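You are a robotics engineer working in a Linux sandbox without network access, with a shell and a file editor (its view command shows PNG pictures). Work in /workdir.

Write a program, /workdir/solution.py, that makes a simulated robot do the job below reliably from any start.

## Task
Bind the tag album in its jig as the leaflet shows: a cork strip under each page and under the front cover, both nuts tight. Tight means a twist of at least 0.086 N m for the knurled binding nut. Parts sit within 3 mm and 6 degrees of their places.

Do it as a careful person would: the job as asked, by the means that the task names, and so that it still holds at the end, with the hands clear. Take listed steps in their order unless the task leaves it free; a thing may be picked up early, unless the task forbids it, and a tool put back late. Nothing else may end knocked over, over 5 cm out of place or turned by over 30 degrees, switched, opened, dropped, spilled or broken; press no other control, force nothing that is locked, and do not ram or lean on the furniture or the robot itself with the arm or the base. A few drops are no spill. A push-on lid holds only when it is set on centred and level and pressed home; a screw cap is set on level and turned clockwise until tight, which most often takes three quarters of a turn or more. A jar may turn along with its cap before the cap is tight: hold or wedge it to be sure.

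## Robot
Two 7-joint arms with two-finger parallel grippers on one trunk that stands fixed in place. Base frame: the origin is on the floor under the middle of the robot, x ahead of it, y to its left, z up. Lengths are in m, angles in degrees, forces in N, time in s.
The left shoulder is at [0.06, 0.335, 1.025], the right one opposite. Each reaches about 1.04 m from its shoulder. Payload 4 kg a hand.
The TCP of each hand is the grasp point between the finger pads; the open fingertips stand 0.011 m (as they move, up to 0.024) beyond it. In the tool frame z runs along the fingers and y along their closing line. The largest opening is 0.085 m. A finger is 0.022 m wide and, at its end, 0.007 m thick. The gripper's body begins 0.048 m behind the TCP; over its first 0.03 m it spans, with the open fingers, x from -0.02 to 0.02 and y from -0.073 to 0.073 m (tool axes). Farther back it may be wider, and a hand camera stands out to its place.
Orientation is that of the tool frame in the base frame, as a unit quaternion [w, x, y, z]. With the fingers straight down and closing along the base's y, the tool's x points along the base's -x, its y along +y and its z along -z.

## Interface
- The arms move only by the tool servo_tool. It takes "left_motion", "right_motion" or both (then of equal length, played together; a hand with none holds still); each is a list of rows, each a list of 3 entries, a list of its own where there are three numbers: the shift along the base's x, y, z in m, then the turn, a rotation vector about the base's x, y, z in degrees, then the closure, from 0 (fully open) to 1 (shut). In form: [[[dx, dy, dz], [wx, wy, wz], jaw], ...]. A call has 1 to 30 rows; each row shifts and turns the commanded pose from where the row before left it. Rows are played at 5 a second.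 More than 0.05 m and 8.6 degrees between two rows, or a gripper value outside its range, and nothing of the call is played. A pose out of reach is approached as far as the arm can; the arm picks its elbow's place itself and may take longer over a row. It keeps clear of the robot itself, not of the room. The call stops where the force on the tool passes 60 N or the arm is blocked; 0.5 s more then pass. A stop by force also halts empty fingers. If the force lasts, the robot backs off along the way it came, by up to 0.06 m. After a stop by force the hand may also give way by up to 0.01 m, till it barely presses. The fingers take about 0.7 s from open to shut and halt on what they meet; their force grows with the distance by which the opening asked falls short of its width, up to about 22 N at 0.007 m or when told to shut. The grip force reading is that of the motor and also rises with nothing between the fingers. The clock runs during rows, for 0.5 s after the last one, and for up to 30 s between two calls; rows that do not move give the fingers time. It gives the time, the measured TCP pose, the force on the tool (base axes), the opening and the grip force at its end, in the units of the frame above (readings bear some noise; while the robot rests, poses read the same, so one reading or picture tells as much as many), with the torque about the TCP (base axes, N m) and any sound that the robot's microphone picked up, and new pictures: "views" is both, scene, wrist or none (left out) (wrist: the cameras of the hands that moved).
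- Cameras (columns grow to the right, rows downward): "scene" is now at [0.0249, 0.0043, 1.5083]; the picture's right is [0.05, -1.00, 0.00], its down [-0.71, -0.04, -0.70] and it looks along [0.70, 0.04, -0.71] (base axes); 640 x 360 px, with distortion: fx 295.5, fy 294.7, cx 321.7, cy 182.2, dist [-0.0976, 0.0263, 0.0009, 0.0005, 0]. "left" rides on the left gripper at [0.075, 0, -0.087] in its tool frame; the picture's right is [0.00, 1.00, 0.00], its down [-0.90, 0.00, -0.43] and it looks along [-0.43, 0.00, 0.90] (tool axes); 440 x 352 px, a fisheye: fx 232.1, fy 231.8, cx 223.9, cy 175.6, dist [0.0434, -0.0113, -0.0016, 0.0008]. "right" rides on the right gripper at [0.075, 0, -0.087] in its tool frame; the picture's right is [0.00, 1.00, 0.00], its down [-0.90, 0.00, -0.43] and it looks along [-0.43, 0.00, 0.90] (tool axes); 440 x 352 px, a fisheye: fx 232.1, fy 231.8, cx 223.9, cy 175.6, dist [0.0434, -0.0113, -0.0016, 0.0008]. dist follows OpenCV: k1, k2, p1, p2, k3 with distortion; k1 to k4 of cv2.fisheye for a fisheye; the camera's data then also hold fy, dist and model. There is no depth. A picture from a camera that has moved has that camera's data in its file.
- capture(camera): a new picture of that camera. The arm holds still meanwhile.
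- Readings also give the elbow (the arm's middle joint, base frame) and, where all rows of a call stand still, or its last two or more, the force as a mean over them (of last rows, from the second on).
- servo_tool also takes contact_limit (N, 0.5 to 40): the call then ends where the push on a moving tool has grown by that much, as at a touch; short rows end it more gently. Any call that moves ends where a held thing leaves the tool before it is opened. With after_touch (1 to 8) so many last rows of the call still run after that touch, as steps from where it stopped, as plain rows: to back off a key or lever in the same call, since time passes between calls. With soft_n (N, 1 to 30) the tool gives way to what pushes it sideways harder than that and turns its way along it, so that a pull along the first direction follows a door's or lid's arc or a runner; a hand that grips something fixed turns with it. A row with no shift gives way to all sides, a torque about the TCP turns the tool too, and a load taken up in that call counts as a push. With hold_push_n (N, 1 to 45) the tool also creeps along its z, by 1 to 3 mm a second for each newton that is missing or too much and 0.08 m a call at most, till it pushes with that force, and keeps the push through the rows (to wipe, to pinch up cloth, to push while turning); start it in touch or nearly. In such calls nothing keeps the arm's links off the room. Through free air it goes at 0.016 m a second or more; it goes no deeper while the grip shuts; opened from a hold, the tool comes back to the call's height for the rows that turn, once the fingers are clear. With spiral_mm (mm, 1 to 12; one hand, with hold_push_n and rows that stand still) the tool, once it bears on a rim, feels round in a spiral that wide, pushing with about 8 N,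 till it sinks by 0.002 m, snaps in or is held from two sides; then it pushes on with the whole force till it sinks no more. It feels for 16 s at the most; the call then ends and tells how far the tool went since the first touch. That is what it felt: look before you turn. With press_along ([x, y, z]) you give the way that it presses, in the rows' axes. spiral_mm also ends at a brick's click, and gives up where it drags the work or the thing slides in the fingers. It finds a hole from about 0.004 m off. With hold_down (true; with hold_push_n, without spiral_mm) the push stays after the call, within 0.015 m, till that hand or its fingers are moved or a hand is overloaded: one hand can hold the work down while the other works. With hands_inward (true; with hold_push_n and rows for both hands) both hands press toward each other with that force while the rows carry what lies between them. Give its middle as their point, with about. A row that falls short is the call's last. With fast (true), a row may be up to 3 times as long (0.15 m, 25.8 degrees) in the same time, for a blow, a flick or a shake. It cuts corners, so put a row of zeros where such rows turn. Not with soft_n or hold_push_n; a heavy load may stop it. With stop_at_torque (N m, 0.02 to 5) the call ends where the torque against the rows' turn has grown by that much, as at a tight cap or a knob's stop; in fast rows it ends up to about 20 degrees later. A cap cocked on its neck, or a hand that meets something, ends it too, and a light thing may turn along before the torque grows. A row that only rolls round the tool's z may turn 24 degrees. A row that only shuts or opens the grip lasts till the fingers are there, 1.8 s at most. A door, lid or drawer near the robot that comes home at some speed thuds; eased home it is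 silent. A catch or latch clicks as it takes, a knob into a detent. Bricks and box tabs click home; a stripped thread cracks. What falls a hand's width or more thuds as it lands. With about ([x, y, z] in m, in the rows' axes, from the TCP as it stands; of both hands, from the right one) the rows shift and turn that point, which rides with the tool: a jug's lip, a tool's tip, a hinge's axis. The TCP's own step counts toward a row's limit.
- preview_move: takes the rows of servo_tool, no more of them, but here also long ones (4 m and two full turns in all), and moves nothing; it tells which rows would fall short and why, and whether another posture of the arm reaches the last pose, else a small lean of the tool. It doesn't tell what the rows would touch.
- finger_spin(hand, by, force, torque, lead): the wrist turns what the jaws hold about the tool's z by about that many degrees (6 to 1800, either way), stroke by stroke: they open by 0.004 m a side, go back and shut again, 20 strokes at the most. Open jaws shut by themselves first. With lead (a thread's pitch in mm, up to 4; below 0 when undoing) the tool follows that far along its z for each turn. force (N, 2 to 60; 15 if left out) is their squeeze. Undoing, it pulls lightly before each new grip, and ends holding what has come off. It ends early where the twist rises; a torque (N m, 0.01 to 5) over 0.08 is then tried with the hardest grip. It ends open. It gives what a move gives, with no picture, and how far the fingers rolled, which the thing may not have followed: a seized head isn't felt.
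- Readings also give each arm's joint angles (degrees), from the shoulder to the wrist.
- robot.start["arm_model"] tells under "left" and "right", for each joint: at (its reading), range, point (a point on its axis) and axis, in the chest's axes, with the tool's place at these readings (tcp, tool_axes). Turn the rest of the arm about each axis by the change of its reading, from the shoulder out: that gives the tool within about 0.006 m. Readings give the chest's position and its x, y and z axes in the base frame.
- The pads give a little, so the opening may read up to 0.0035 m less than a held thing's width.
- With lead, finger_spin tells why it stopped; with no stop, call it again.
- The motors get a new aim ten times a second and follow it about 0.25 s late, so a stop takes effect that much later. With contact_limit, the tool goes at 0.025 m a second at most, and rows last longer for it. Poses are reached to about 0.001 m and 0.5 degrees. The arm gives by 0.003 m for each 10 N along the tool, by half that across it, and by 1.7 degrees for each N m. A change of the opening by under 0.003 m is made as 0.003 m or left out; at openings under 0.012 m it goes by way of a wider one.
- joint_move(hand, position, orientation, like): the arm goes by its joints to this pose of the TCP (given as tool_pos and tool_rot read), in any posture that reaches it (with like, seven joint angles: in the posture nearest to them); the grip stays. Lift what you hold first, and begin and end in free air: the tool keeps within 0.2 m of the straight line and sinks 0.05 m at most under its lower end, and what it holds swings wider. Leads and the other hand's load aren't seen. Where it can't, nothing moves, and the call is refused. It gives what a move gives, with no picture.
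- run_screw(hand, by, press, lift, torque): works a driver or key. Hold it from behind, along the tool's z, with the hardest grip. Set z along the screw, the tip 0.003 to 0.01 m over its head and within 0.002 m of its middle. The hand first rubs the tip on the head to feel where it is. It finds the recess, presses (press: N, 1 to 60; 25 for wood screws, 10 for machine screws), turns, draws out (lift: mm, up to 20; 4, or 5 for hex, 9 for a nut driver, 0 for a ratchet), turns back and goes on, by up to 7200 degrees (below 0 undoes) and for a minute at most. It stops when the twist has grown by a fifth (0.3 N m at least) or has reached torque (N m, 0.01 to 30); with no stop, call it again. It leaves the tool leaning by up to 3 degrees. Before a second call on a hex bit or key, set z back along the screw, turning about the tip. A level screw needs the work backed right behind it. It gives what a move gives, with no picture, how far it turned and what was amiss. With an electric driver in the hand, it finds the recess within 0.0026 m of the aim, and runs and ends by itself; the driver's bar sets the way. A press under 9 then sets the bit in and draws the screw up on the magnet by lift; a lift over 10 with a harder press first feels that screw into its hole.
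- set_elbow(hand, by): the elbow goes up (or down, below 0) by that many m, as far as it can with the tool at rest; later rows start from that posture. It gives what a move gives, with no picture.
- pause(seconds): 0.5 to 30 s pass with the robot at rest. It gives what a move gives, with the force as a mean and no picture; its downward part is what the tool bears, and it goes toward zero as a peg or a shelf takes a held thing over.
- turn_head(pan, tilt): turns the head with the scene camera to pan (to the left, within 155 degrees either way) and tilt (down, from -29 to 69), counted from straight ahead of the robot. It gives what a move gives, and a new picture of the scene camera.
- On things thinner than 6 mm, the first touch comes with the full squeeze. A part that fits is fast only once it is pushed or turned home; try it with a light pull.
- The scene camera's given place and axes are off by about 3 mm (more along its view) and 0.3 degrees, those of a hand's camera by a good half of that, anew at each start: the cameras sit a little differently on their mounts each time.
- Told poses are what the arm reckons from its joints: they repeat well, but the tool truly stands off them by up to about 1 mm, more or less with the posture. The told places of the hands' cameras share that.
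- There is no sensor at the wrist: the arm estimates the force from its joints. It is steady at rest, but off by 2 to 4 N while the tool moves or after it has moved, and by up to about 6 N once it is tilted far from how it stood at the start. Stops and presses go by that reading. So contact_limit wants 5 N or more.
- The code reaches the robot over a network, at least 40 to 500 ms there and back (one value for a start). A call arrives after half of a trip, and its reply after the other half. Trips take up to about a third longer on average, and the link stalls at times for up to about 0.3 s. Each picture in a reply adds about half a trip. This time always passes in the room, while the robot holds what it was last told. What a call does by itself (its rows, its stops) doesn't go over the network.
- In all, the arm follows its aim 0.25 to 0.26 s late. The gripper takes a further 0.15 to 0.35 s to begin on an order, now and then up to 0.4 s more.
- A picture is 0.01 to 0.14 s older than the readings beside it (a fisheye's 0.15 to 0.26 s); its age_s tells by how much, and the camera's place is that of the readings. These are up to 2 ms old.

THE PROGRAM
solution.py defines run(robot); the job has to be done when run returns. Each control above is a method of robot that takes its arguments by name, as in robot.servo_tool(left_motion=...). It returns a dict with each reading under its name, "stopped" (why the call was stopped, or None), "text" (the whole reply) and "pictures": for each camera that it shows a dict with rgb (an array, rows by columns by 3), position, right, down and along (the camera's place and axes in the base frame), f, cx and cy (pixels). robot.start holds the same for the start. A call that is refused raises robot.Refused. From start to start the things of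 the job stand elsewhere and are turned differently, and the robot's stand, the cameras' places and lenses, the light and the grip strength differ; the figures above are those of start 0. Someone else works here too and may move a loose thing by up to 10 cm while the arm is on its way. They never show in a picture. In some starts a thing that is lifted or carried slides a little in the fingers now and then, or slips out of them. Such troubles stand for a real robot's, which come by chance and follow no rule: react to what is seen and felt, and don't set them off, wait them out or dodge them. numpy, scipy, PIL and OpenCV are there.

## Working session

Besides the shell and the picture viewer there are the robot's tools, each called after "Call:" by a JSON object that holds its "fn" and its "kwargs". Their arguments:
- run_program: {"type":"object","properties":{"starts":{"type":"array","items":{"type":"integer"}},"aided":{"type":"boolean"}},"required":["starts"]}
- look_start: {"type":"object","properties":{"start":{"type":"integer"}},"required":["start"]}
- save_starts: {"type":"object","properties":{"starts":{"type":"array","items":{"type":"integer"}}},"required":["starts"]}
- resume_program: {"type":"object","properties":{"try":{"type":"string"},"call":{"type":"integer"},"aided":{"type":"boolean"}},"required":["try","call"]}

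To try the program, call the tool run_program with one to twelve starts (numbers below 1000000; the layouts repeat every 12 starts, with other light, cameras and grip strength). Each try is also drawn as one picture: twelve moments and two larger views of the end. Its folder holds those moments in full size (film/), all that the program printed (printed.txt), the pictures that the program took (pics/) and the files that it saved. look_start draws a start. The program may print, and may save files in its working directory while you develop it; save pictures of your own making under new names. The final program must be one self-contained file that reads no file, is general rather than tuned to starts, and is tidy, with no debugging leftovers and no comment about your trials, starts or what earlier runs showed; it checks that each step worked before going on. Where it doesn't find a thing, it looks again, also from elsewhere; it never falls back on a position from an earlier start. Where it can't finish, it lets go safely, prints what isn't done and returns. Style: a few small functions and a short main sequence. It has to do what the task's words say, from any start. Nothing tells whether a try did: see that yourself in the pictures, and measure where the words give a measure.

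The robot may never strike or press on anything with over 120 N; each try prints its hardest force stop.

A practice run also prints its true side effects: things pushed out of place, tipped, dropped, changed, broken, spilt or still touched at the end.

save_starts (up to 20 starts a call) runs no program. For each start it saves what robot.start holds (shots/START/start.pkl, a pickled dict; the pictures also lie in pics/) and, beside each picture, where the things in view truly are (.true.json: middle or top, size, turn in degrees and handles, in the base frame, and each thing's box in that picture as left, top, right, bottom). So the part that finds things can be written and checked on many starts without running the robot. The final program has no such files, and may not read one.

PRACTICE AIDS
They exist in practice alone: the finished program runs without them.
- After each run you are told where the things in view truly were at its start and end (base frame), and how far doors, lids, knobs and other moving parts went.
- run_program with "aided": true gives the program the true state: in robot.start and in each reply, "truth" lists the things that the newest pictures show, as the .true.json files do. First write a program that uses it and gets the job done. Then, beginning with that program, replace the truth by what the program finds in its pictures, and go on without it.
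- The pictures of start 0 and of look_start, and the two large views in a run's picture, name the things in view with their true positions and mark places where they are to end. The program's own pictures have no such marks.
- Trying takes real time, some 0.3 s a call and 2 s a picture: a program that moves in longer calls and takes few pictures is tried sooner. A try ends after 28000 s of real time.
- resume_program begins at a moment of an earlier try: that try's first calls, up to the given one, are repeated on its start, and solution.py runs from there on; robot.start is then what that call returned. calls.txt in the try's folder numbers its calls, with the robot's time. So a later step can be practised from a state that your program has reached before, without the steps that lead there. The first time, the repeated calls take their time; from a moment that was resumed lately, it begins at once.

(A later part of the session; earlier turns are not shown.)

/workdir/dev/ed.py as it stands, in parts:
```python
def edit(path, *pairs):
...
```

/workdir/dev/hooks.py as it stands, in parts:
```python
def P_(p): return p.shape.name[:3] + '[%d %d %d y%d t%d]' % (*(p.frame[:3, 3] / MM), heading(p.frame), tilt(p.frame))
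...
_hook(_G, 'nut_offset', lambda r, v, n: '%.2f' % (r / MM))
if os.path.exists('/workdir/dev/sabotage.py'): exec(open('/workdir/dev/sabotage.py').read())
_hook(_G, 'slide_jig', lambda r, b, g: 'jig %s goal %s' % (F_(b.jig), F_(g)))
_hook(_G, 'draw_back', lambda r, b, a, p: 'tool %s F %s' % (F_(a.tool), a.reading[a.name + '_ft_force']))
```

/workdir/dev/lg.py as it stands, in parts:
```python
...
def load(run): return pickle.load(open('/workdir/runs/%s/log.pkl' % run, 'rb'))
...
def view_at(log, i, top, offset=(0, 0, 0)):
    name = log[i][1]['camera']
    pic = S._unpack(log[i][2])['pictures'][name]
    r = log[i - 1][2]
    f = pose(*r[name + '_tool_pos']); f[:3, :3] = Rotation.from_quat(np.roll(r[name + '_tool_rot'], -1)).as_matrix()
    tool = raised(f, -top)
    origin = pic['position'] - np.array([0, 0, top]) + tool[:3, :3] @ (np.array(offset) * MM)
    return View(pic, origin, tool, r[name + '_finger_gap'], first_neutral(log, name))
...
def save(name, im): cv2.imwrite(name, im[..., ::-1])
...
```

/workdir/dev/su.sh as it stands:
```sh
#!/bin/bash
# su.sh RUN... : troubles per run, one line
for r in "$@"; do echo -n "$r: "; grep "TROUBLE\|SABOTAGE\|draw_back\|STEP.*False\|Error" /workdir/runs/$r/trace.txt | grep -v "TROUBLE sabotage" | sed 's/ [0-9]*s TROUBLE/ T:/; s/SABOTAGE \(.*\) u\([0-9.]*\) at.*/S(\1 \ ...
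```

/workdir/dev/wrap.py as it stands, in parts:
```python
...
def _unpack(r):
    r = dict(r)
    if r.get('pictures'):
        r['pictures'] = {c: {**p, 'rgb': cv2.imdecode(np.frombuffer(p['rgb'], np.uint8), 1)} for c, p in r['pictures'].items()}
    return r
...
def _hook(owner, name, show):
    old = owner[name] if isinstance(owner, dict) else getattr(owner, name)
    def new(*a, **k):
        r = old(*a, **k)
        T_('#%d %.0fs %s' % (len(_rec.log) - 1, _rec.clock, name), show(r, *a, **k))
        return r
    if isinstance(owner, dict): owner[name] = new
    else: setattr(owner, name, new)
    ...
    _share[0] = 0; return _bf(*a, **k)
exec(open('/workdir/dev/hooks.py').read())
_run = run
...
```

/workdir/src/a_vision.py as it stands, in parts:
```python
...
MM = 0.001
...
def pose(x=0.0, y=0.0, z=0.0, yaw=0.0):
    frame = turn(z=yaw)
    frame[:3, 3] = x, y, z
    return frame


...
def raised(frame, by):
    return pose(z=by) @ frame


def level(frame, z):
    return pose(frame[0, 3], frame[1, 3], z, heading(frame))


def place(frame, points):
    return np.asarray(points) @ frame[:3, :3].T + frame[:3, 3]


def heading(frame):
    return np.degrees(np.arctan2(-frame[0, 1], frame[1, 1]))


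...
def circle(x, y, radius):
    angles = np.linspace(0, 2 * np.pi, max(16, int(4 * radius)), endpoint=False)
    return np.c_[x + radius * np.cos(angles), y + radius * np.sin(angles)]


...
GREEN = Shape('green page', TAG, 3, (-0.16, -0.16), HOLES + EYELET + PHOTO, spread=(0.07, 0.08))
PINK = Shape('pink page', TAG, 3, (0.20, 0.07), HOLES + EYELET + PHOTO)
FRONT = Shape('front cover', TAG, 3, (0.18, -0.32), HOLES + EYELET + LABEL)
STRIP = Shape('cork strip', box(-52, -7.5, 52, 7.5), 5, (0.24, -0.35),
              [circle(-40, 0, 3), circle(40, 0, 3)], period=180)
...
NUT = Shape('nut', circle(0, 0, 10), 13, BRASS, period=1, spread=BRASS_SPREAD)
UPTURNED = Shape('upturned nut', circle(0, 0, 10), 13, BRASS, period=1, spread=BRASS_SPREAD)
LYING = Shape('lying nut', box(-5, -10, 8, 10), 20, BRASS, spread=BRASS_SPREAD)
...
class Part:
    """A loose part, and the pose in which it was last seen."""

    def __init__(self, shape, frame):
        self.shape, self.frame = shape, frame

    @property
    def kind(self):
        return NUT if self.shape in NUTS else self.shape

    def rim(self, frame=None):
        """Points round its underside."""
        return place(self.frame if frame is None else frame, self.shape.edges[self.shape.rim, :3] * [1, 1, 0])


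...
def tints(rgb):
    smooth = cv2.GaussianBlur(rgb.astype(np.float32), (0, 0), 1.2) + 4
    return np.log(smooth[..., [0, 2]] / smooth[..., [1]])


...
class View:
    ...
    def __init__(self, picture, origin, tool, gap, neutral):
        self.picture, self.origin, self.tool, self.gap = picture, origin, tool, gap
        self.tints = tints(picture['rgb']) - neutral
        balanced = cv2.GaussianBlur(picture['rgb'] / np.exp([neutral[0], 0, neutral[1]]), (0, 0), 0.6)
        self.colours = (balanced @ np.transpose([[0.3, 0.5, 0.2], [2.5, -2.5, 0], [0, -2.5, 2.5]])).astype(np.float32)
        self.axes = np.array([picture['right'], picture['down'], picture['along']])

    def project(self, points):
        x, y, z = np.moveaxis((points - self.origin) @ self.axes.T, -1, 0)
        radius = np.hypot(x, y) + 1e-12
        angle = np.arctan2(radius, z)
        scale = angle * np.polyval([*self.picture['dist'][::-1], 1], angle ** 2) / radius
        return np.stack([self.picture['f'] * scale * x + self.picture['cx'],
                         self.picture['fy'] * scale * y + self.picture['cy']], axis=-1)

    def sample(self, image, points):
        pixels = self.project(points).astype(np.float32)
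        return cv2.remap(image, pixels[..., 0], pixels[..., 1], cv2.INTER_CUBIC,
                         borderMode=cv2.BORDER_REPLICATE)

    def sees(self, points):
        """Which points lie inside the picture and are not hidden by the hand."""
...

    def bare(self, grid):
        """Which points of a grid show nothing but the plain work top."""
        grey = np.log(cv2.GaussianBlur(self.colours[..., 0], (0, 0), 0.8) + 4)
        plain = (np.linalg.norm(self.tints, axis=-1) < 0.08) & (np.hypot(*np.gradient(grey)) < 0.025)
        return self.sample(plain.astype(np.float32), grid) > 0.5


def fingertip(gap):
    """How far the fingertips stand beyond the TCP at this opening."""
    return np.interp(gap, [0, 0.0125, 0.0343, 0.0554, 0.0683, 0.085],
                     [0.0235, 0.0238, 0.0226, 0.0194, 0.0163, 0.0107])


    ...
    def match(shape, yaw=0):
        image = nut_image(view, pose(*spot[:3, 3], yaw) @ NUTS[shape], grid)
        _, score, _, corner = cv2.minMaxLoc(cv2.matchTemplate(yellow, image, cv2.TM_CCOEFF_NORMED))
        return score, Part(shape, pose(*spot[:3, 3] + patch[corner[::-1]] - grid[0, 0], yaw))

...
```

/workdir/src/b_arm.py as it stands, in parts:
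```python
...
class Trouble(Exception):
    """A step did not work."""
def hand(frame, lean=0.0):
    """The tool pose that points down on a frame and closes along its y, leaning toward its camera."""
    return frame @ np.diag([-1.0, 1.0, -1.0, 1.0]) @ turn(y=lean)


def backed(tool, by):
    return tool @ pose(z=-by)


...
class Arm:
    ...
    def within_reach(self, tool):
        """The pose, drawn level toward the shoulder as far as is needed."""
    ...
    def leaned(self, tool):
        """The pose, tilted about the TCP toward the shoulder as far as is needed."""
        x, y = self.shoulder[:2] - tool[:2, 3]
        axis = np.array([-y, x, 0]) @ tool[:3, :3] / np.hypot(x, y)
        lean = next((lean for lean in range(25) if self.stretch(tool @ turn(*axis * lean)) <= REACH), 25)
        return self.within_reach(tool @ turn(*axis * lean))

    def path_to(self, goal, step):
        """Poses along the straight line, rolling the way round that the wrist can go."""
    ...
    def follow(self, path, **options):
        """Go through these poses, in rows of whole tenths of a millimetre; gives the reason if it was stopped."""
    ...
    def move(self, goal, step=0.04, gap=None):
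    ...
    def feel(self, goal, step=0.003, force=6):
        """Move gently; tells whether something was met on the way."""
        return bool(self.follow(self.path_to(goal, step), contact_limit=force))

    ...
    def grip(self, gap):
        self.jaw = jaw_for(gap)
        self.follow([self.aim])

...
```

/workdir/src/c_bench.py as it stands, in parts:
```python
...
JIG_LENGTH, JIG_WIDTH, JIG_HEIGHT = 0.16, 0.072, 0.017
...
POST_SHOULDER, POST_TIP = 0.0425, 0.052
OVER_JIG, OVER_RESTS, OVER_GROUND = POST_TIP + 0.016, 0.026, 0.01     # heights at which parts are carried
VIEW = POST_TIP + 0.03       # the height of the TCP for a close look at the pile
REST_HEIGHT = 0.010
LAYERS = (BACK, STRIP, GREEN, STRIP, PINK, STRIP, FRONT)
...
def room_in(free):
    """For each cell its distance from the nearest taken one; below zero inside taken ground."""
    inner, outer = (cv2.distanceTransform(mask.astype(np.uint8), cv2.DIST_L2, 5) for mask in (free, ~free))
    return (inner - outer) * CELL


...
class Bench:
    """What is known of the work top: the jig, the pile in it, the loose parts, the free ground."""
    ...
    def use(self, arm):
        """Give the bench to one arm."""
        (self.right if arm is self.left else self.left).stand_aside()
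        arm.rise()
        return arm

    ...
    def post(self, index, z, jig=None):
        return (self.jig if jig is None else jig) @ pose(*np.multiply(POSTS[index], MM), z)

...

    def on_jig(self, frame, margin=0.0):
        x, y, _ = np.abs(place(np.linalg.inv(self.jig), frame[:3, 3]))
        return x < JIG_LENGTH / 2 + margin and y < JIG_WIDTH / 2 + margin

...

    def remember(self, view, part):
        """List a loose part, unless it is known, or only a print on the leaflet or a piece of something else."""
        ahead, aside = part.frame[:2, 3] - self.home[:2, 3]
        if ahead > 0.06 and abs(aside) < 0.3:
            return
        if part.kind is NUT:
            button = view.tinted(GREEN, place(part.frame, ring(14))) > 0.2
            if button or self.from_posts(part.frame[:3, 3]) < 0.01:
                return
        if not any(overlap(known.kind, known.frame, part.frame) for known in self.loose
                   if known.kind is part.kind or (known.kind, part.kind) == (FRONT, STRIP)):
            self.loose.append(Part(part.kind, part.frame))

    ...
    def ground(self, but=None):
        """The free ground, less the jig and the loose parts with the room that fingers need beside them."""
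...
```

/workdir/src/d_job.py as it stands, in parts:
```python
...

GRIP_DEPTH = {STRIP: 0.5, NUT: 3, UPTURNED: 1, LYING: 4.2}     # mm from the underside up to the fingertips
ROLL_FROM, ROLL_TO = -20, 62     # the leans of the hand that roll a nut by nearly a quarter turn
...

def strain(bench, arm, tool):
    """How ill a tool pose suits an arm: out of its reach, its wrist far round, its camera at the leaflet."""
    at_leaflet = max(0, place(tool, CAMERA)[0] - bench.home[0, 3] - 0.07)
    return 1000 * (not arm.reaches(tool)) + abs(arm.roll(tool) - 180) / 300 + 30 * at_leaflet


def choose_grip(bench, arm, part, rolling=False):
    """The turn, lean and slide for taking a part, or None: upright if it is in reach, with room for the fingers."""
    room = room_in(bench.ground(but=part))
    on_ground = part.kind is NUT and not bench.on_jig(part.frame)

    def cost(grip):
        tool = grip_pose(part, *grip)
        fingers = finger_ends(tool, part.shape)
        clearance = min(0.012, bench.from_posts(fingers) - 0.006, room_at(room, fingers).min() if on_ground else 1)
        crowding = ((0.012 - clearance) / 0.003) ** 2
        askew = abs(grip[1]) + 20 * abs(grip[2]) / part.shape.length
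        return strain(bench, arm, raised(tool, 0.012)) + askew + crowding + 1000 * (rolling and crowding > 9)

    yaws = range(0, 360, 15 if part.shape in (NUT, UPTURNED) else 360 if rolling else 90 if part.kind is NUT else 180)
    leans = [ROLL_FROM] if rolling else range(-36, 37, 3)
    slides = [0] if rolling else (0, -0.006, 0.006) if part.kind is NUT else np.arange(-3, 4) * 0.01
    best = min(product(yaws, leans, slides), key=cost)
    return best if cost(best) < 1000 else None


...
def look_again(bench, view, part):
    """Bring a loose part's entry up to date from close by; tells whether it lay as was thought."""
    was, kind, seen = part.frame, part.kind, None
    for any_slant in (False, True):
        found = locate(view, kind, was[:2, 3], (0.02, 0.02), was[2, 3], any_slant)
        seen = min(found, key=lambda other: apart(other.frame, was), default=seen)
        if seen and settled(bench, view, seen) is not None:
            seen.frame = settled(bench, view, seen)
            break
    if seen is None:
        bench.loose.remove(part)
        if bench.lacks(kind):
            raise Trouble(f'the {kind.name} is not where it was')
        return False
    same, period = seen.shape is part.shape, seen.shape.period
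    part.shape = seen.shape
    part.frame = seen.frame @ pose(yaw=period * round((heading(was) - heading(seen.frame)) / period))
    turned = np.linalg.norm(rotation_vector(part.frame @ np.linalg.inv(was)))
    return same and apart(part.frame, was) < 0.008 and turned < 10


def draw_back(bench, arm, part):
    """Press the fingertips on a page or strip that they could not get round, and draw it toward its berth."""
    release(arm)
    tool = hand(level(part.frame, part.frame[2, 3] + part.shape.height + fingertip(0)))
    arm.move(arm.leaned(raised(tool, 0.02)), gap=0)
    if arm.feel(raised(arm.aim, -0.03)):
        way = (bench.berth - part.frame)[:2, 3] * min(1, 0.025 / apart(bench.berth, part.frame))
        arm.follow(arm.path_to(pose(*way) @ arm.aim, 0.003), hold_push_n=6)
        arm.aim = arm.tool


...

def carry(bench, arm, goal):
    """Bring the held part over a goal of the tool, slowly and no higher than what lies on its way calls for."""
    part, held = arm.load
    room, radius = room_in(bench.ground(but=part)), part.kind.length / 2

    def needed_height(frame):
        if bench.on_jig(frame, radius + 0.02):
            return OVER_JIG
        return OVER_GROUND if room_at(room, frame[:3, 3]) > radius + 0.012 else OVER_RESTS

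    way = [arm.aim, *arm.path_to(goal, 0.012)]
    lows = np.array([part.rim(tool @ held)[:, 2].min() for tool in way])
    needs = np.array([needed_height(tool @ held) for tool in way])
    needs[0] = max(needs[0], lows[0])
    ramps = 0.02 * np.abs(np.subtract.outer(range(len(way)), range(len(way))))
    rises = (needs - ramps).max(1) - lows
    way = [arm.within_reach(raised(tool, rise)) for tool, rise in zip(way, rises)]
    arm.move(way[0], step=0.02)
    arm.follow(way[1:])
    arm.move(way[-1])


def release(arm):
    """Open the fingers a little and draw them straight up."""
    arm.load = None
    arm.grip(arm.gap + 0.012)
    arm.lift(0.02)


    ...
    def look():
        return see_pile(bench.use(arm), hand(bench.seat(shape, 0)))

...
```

View /tmp/cap.png

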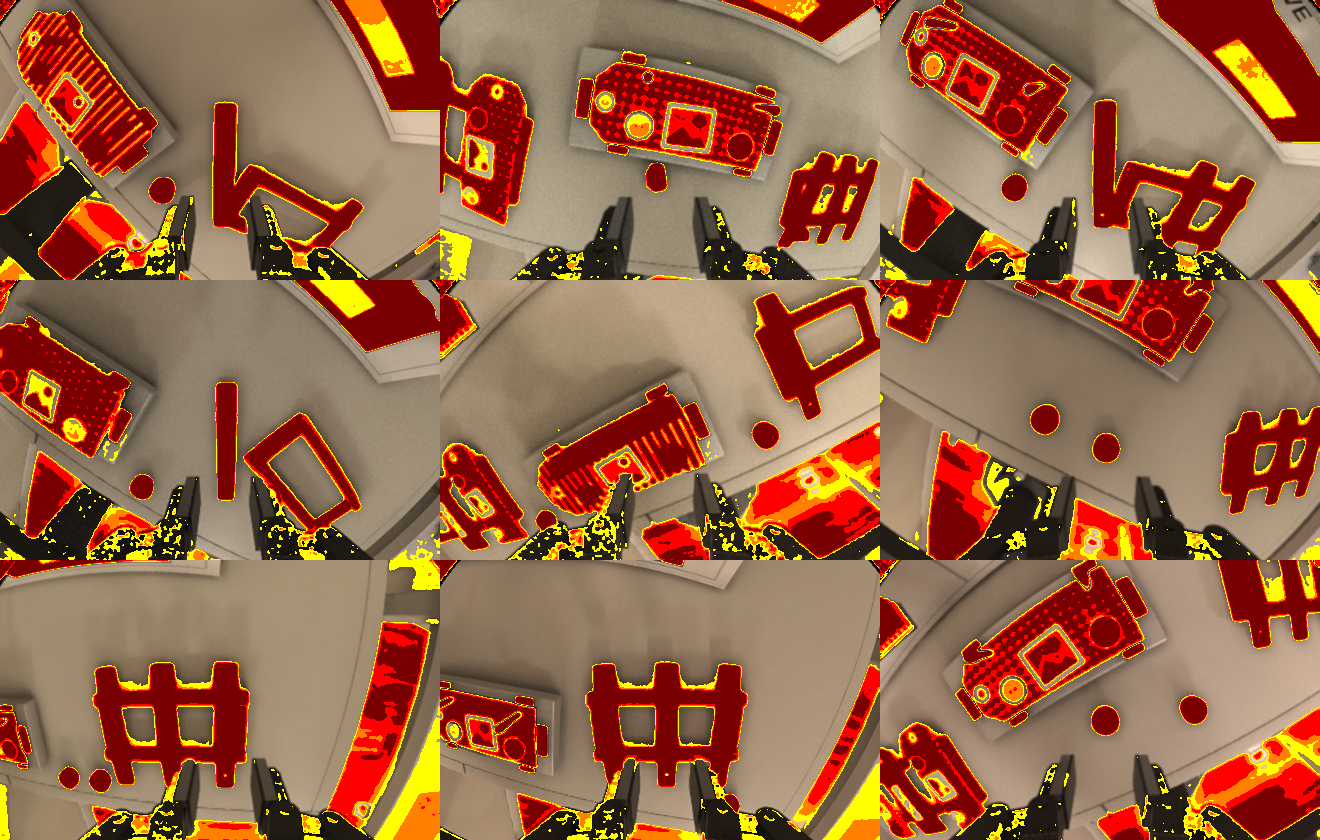

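```bash
cd /workdir; cat > /tmp/e4.py <<'E'
import sys; sys.path.insert(0,'/workdir/dev')
from ed import edit
edit('src/a_vision.py',
('''    """A loose part, and the pose in which it was last seen."""

    def __init__(self, shape, frame):
        self.shape, self.frame = shape, frame
''', '''    """A loose part: the pose in which it was last seen, and the close look at it there, if there was one."""

    def __init__(self, shape, frame):
        self.shape, self.frame, self.view = shape, frame, None
'''),
("""        self.tints = tints(picture['rgb']) - neutral
""", """        self.tints = tints(picture['rgb']) - neutral
        self.strangeness = np.linalg.norm(self.tints, axis=-1).astype(np.float32)
"""),
("""    def bare(self, grid):""", '''    def cluttered(self, points):
        """Which points show something on the work top, taken to be about as high as the rests."""
        points = np.maximum(points, [-np.inf, -np.inf, 7 * MM])
        return (self.sample(self.strangeness, points[None])[0] > 0.2) & self.sees(points)

    def bare(self, grid):'''),
("plain = (np.linalg.norm(self.tints, axis=-1) < 0.08) &", "plain = (self.strangeness < 0.08) &"))
edit('src/c_bench.py',
(("    def on_jig(", "    def remember("), '''    def over_jig(self, points, margin=0.0):
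        local = np.abs(place(np.linalg.inv(self.jig), points))
        return (local[..., 0] < JIG_LENGTH / 2 + margin) & (local[..., 1] < JIG_WIDTH / 2 + margin)

    def on_jig(self, frame, margin=0.0):
        return bool(self.over_jig(frame[:3, 3], margin))

    def from_posts(self, points):
        """How near each point is to a post, seen from above."""
        return np.minimum(*(np.linalg.norm(points[..., :2] - self.post(index, 0)[:2, 3], axis=-1) for index in (0, 1)))

    def obstructed(self, part, points):
        """How many of these points beside a part the fingertips could not go down to."""
        blocked = (self.from_posts(points) < 9 * MM) | (self.over_jig(points) & (points[:, 2] < self.pile_top - 4 * MM))
        if part.view is not None:
            blocked |= part.view.cluttered(points) & (points[:, 2] < REST_HEIGHT - 3 * MM)
        return blocked.sum()

'''))
edit('src/d_job.py',
(("GRIP_DEPTH = ", "def strain("), '''GRIP_HEIGHT = {STRIP: 0.5, NUT: 3, UPTURNED: 1, LYING: 4.2}     # mm from the underside up to the fingertips
PAGE_GRIP_HEIGHT = -2            # on a flat support the fingertips have to press, or they ride over the edges
ROLL_FROM, ROLL_TO = -20, 62     # the leans of the hand that roll a nut by nearly a quarter turn


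def opening(shape):
    return shape.width + 0.008


def finger_ends(tool, shape):
    """Points that cover the ends of the fingers, with a margin, as they stand open for this shape."""
    ys = shape.width / 2 + np.array([0.005, 0.009, 0.013])
    return place(tool, list(product(np.linspace(-0.013, 0.013, 5), [*ys, *-ys], [fingertip(shape.width)])))


def grip_pose(part, yaw, lean, slide):
    """The tool pose that takes a part by its sides."""
    height = GRIP_HEIGHT.get(part.shape, PAGE_GRIP_HEIGHT) * MM
    middle = part.frame @ pose(z=height + 0.011 * abs(np.sin(np.radians(lean))), yaw=yaw)
    tool = backed(hand(middle @ pose(x=slide), lean), fingertip(part.shape.width))
    return backed(tool, max(0, min(0, height) - finger_ends(tool, part.shape)[:, 2].min()))


'''),
(("    room = room_in(bench.ground(but=part))\n    on_ground", "    yaws = range(0, 360, 15"), '''    def cost(grip):
        tool = grip_pose(part, *grip)
        askew = abs(grip[1]) + 20 * abs(grip[2]) / part.shape.length
        crowding = bench.obstructed(part, finger_ends(tool, part.shape)) * (400 if rolling else 8)
        return strain(bench, arm, raised(tool, OVER_GROUND)) + askew + crowding

'''),
("np.arange(-3, 4) * 0.01", "np.arange(-4, 5) * 0.01"),
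("    part.shape = seen.shape\n", "    part.shape, part.view = seen.shape, view\n"),
(("def draw_back(", "def carry("), '''def inspect(bench, arm, part, grip):
    """Look closely at a loose part; tells whether the grip that was chosen for it still fits."""
    tool, unseen = grip_pose(part, *grip), part.view is None
    yaws = heading(part.frame) + np.array([-90, 90]) if part.shape is LYING else [heading(tool)]
    lookouts = [arm.leaned(hand(pose(*part.frame[:2, 3], max(HOVER, tool[2, 3] + 0.03), yaw))) for yaw in yaws]
    bench.use(arm).move(min(lookouts, key=lambda lookout: strain(bench, arm, lookout)), gap=0.07)
    if not look_again(bench, arm.look(), part):
        return False
    return not (unseen and bench.obstructed(part, finger_ends(grip_pose(part, *grip), part.shape)))


def draw_clear(bench, arm, part):
    """Press the fingertips on a part that they could not get round, and draw it away from what lies beside it."""
    normals = part.shape.edges[part.shape.rim, 3:] @ level(part.frame, 0)[:3, :3].T
    beside = part.rim() + 0.008 * normals
    away = -normals[part.view.cluttered(beside) | bench.over_jig(beside)].sum(0)
    if np.linalg.norm(away) < 3 or bench.on_jig(part.frame):
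        return
    away /= np.linalg.norm(away)
    x, y, z = part.frame[:3, 3] + away * (part.shape.width - STRIP.width) / 2
    release(arm)
    arm.move(arm.leaned(hand(pose(x, y, z + part.shape.height + fingertip(0) + 0.015, heading(arm.aim)))), gap=0)
    if arm.feel(raised(arm.aim, -0.025)):
        arm.follow(arm.path_to(pose(*away * 0.016) @ arm.aim, 0.003), hold_push_n=6)
        arm.aim = arm.tool


def take(bench, arm, part, grip):
    """Grip and lift a loose part, if a close look bears out the grip; tells whether it did."""
    if not inspect(bench, arm, part, grip):
        return False
    shape, tool = part.shape, grip_pose(part, *grip)
    arm.move(arm.within_reach(raised(tool, max(0.03, HOVER - tool[2, 3]))), gap=opening(shape))
    above = pose(*part.frame[:3, 2] * 0.018) @ tool
    met = arm.feel(above, step=0.005, force=8) or arm.feel(tool, step=0.004, force=8)
    if not met or arm.tool[2, 3] < tool[2, 3] + 5 * MM:
        arm.grip(shape.width - 0.003)
        arm.grip(shape.narrowest - 0.008)
    if not shape.narrowest - 3.5 * MM < arm.gap < shape.width + 3.5 * MM:
        draw_clear(bench, arm, part)
        raise Trouble(f'the fingers did not get round the {shape.name}')
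    arm.load, part.view = (part, np.linalg.inv(tool) @ raised(part.frame, tool[2, 3] - arm.tool[2, 3])), None
    arm.move(raised(tool, OVER_GROUND), step=0.01)
    return True


'''))
edit('src/c_bench.py', ("""VIEW = POST_TIP + 0.03       # the height of the TCP for a close look at the pile
""", """VIEW, HOVER = POST_TIP + 0.03, POST_TIP + 0.036     # heights of the TCP for a close look at the pile, at a part
"""))
edit('dev/hooks.py', ("_hook(_G, 'draw_back'", "_hook(_G, 'draw_clear'"))
E
python3 /tmp/e4.py; sed -i 's/draw_back/draw_clear/g' dev/su.sh; cat >> dev/hooks.py <<'E'
_hook(_G, 'inspect', lambda r, b, a, p, g: '%s %s %s blocked %d' % (r, a.name, np.round(g, 3), b.obstructed(p, finger_ends(grip_pose(p, *g), p.shape))))
E
dev/build.sh ""; cat > dev/t17.py <<'E'
# grips chosen from logged close looks
import sys, re, time; sys.path.insert(0, '/workdir/dev')
from lg import *
import io
class R: start = None
SH = {s.name: s for s in (GREEN, PINK, FRONT, STRIP, NUT, LYING, UPTURNED)}
ims = []
for c in sys.argv[1:]:
    if '_' in c: run = c; log = load(c); continue
    cal = dict(left=(.8, (0, 0, 0)), right=(.8, (0, 0, 0))); home = None
    for l in open('runs/%s/trace.txt' % run):
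        m = re.search(r'tune_camera (\w+) top (\S+) offset \[(.*?)\]', l)
        if m: cal[m.group(1)] = float(m.group(2)), [float(x) for x in m.group(3).split()]
        m = re.match(r'#(\d+) \S+ survey jig \[(\S+) (\S+) \S+ y(\S+)', l)
        if m: jig = pose(float(m.group(2)) * MM, float(m.group(3)) * MM, 0, float(m.group(4))); home = jig if home is None else home
        m = re.match(r'#(\d+) \S+ look_again \w+ (.*?) \[(\S+) (\S+) (\S+) y(\S+) t', l)
        if m and int(m.group(1)) >= int(c): break
    i = int(m.group(1)); name = log[i][1]['camera']; v = view_at(log, i, *cal[name])
    R.start = S._unpack(log[0][2]); b = Bench(R); b.jig, b.home = jig, home
    S._rec = type('X', (), dict(log=[0], clock=0, truth=None)); S._out = io.StringIO()
    p = Part(SH[m.group(2)], pose(*[float(m.group(k)) * MM for k in (3, 4, 5)], float(m.group(6)))); b.loose = [p]
    look_again(b, v, p); arm = getattr(b, name); t0 = time.time(); g = choose_grip(b, arm, p)
    pts = finger_ends(grip_pose(p, *g), p.shape)
    print(run, i, S.P_(p), np.round(g, 3), 'blocked', b.obstructed(p, pts), '%.1fs' % (time.time() - t0))
    im = cv2.resize(v.picture['rgb'], None, fx=2, fy=2, interpolation=cv2.INTER_CUBIC)
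    for u, w in v.project(pts): cv2.circle(im, (int(u * 2 + .5), int(w * 2 + .5)), 2, (255, 0, 255), -1)
    ims.append(im[130:530, 240:660])
while len(ims) % 3: ims.append(ims[0] * 0)
save('/tmp/cap.png', np.vstack([np.hstack(ims[i:i + 3]) for i in range(0, len(ims), 3)]))
E
python3 dev/t17.py 018_start1 700 018_start3 119 018_start5 149 241 302 018_start7 722
```

```text
018_start1 702 cor[671 -97 6 y53 t3] [ 1.8e+02  0.0e+00 -2.0e-02] blocked 0 0.1s
018_start3 119 lyi[723 19 0 y108 t0] [9.e+01 3.e+00 6.e-03] blocked 0 0.1s
018_start5 149 cor[635 -139 3 y36 t5] [ 1.8e+02  0.0e+00 -3.0e-02] blocked 0 0.1s
018_start5 241 cor[623 -162 0 y20 t0] [ 1.8e+02  0.0e+00 -4.0e-02] blocked 0 0.1s
018_start5 302 cor[629 -172 0 y20 t0] [ 1.8e+02  0.0e+00 -4.0e-02] blocked 0 0.1s
018_start7 722 cor[676 -163 0 y36 t0] [ 1.8e+02  0.0e+00 -2.0e-02] blocked 0 0.1s
```

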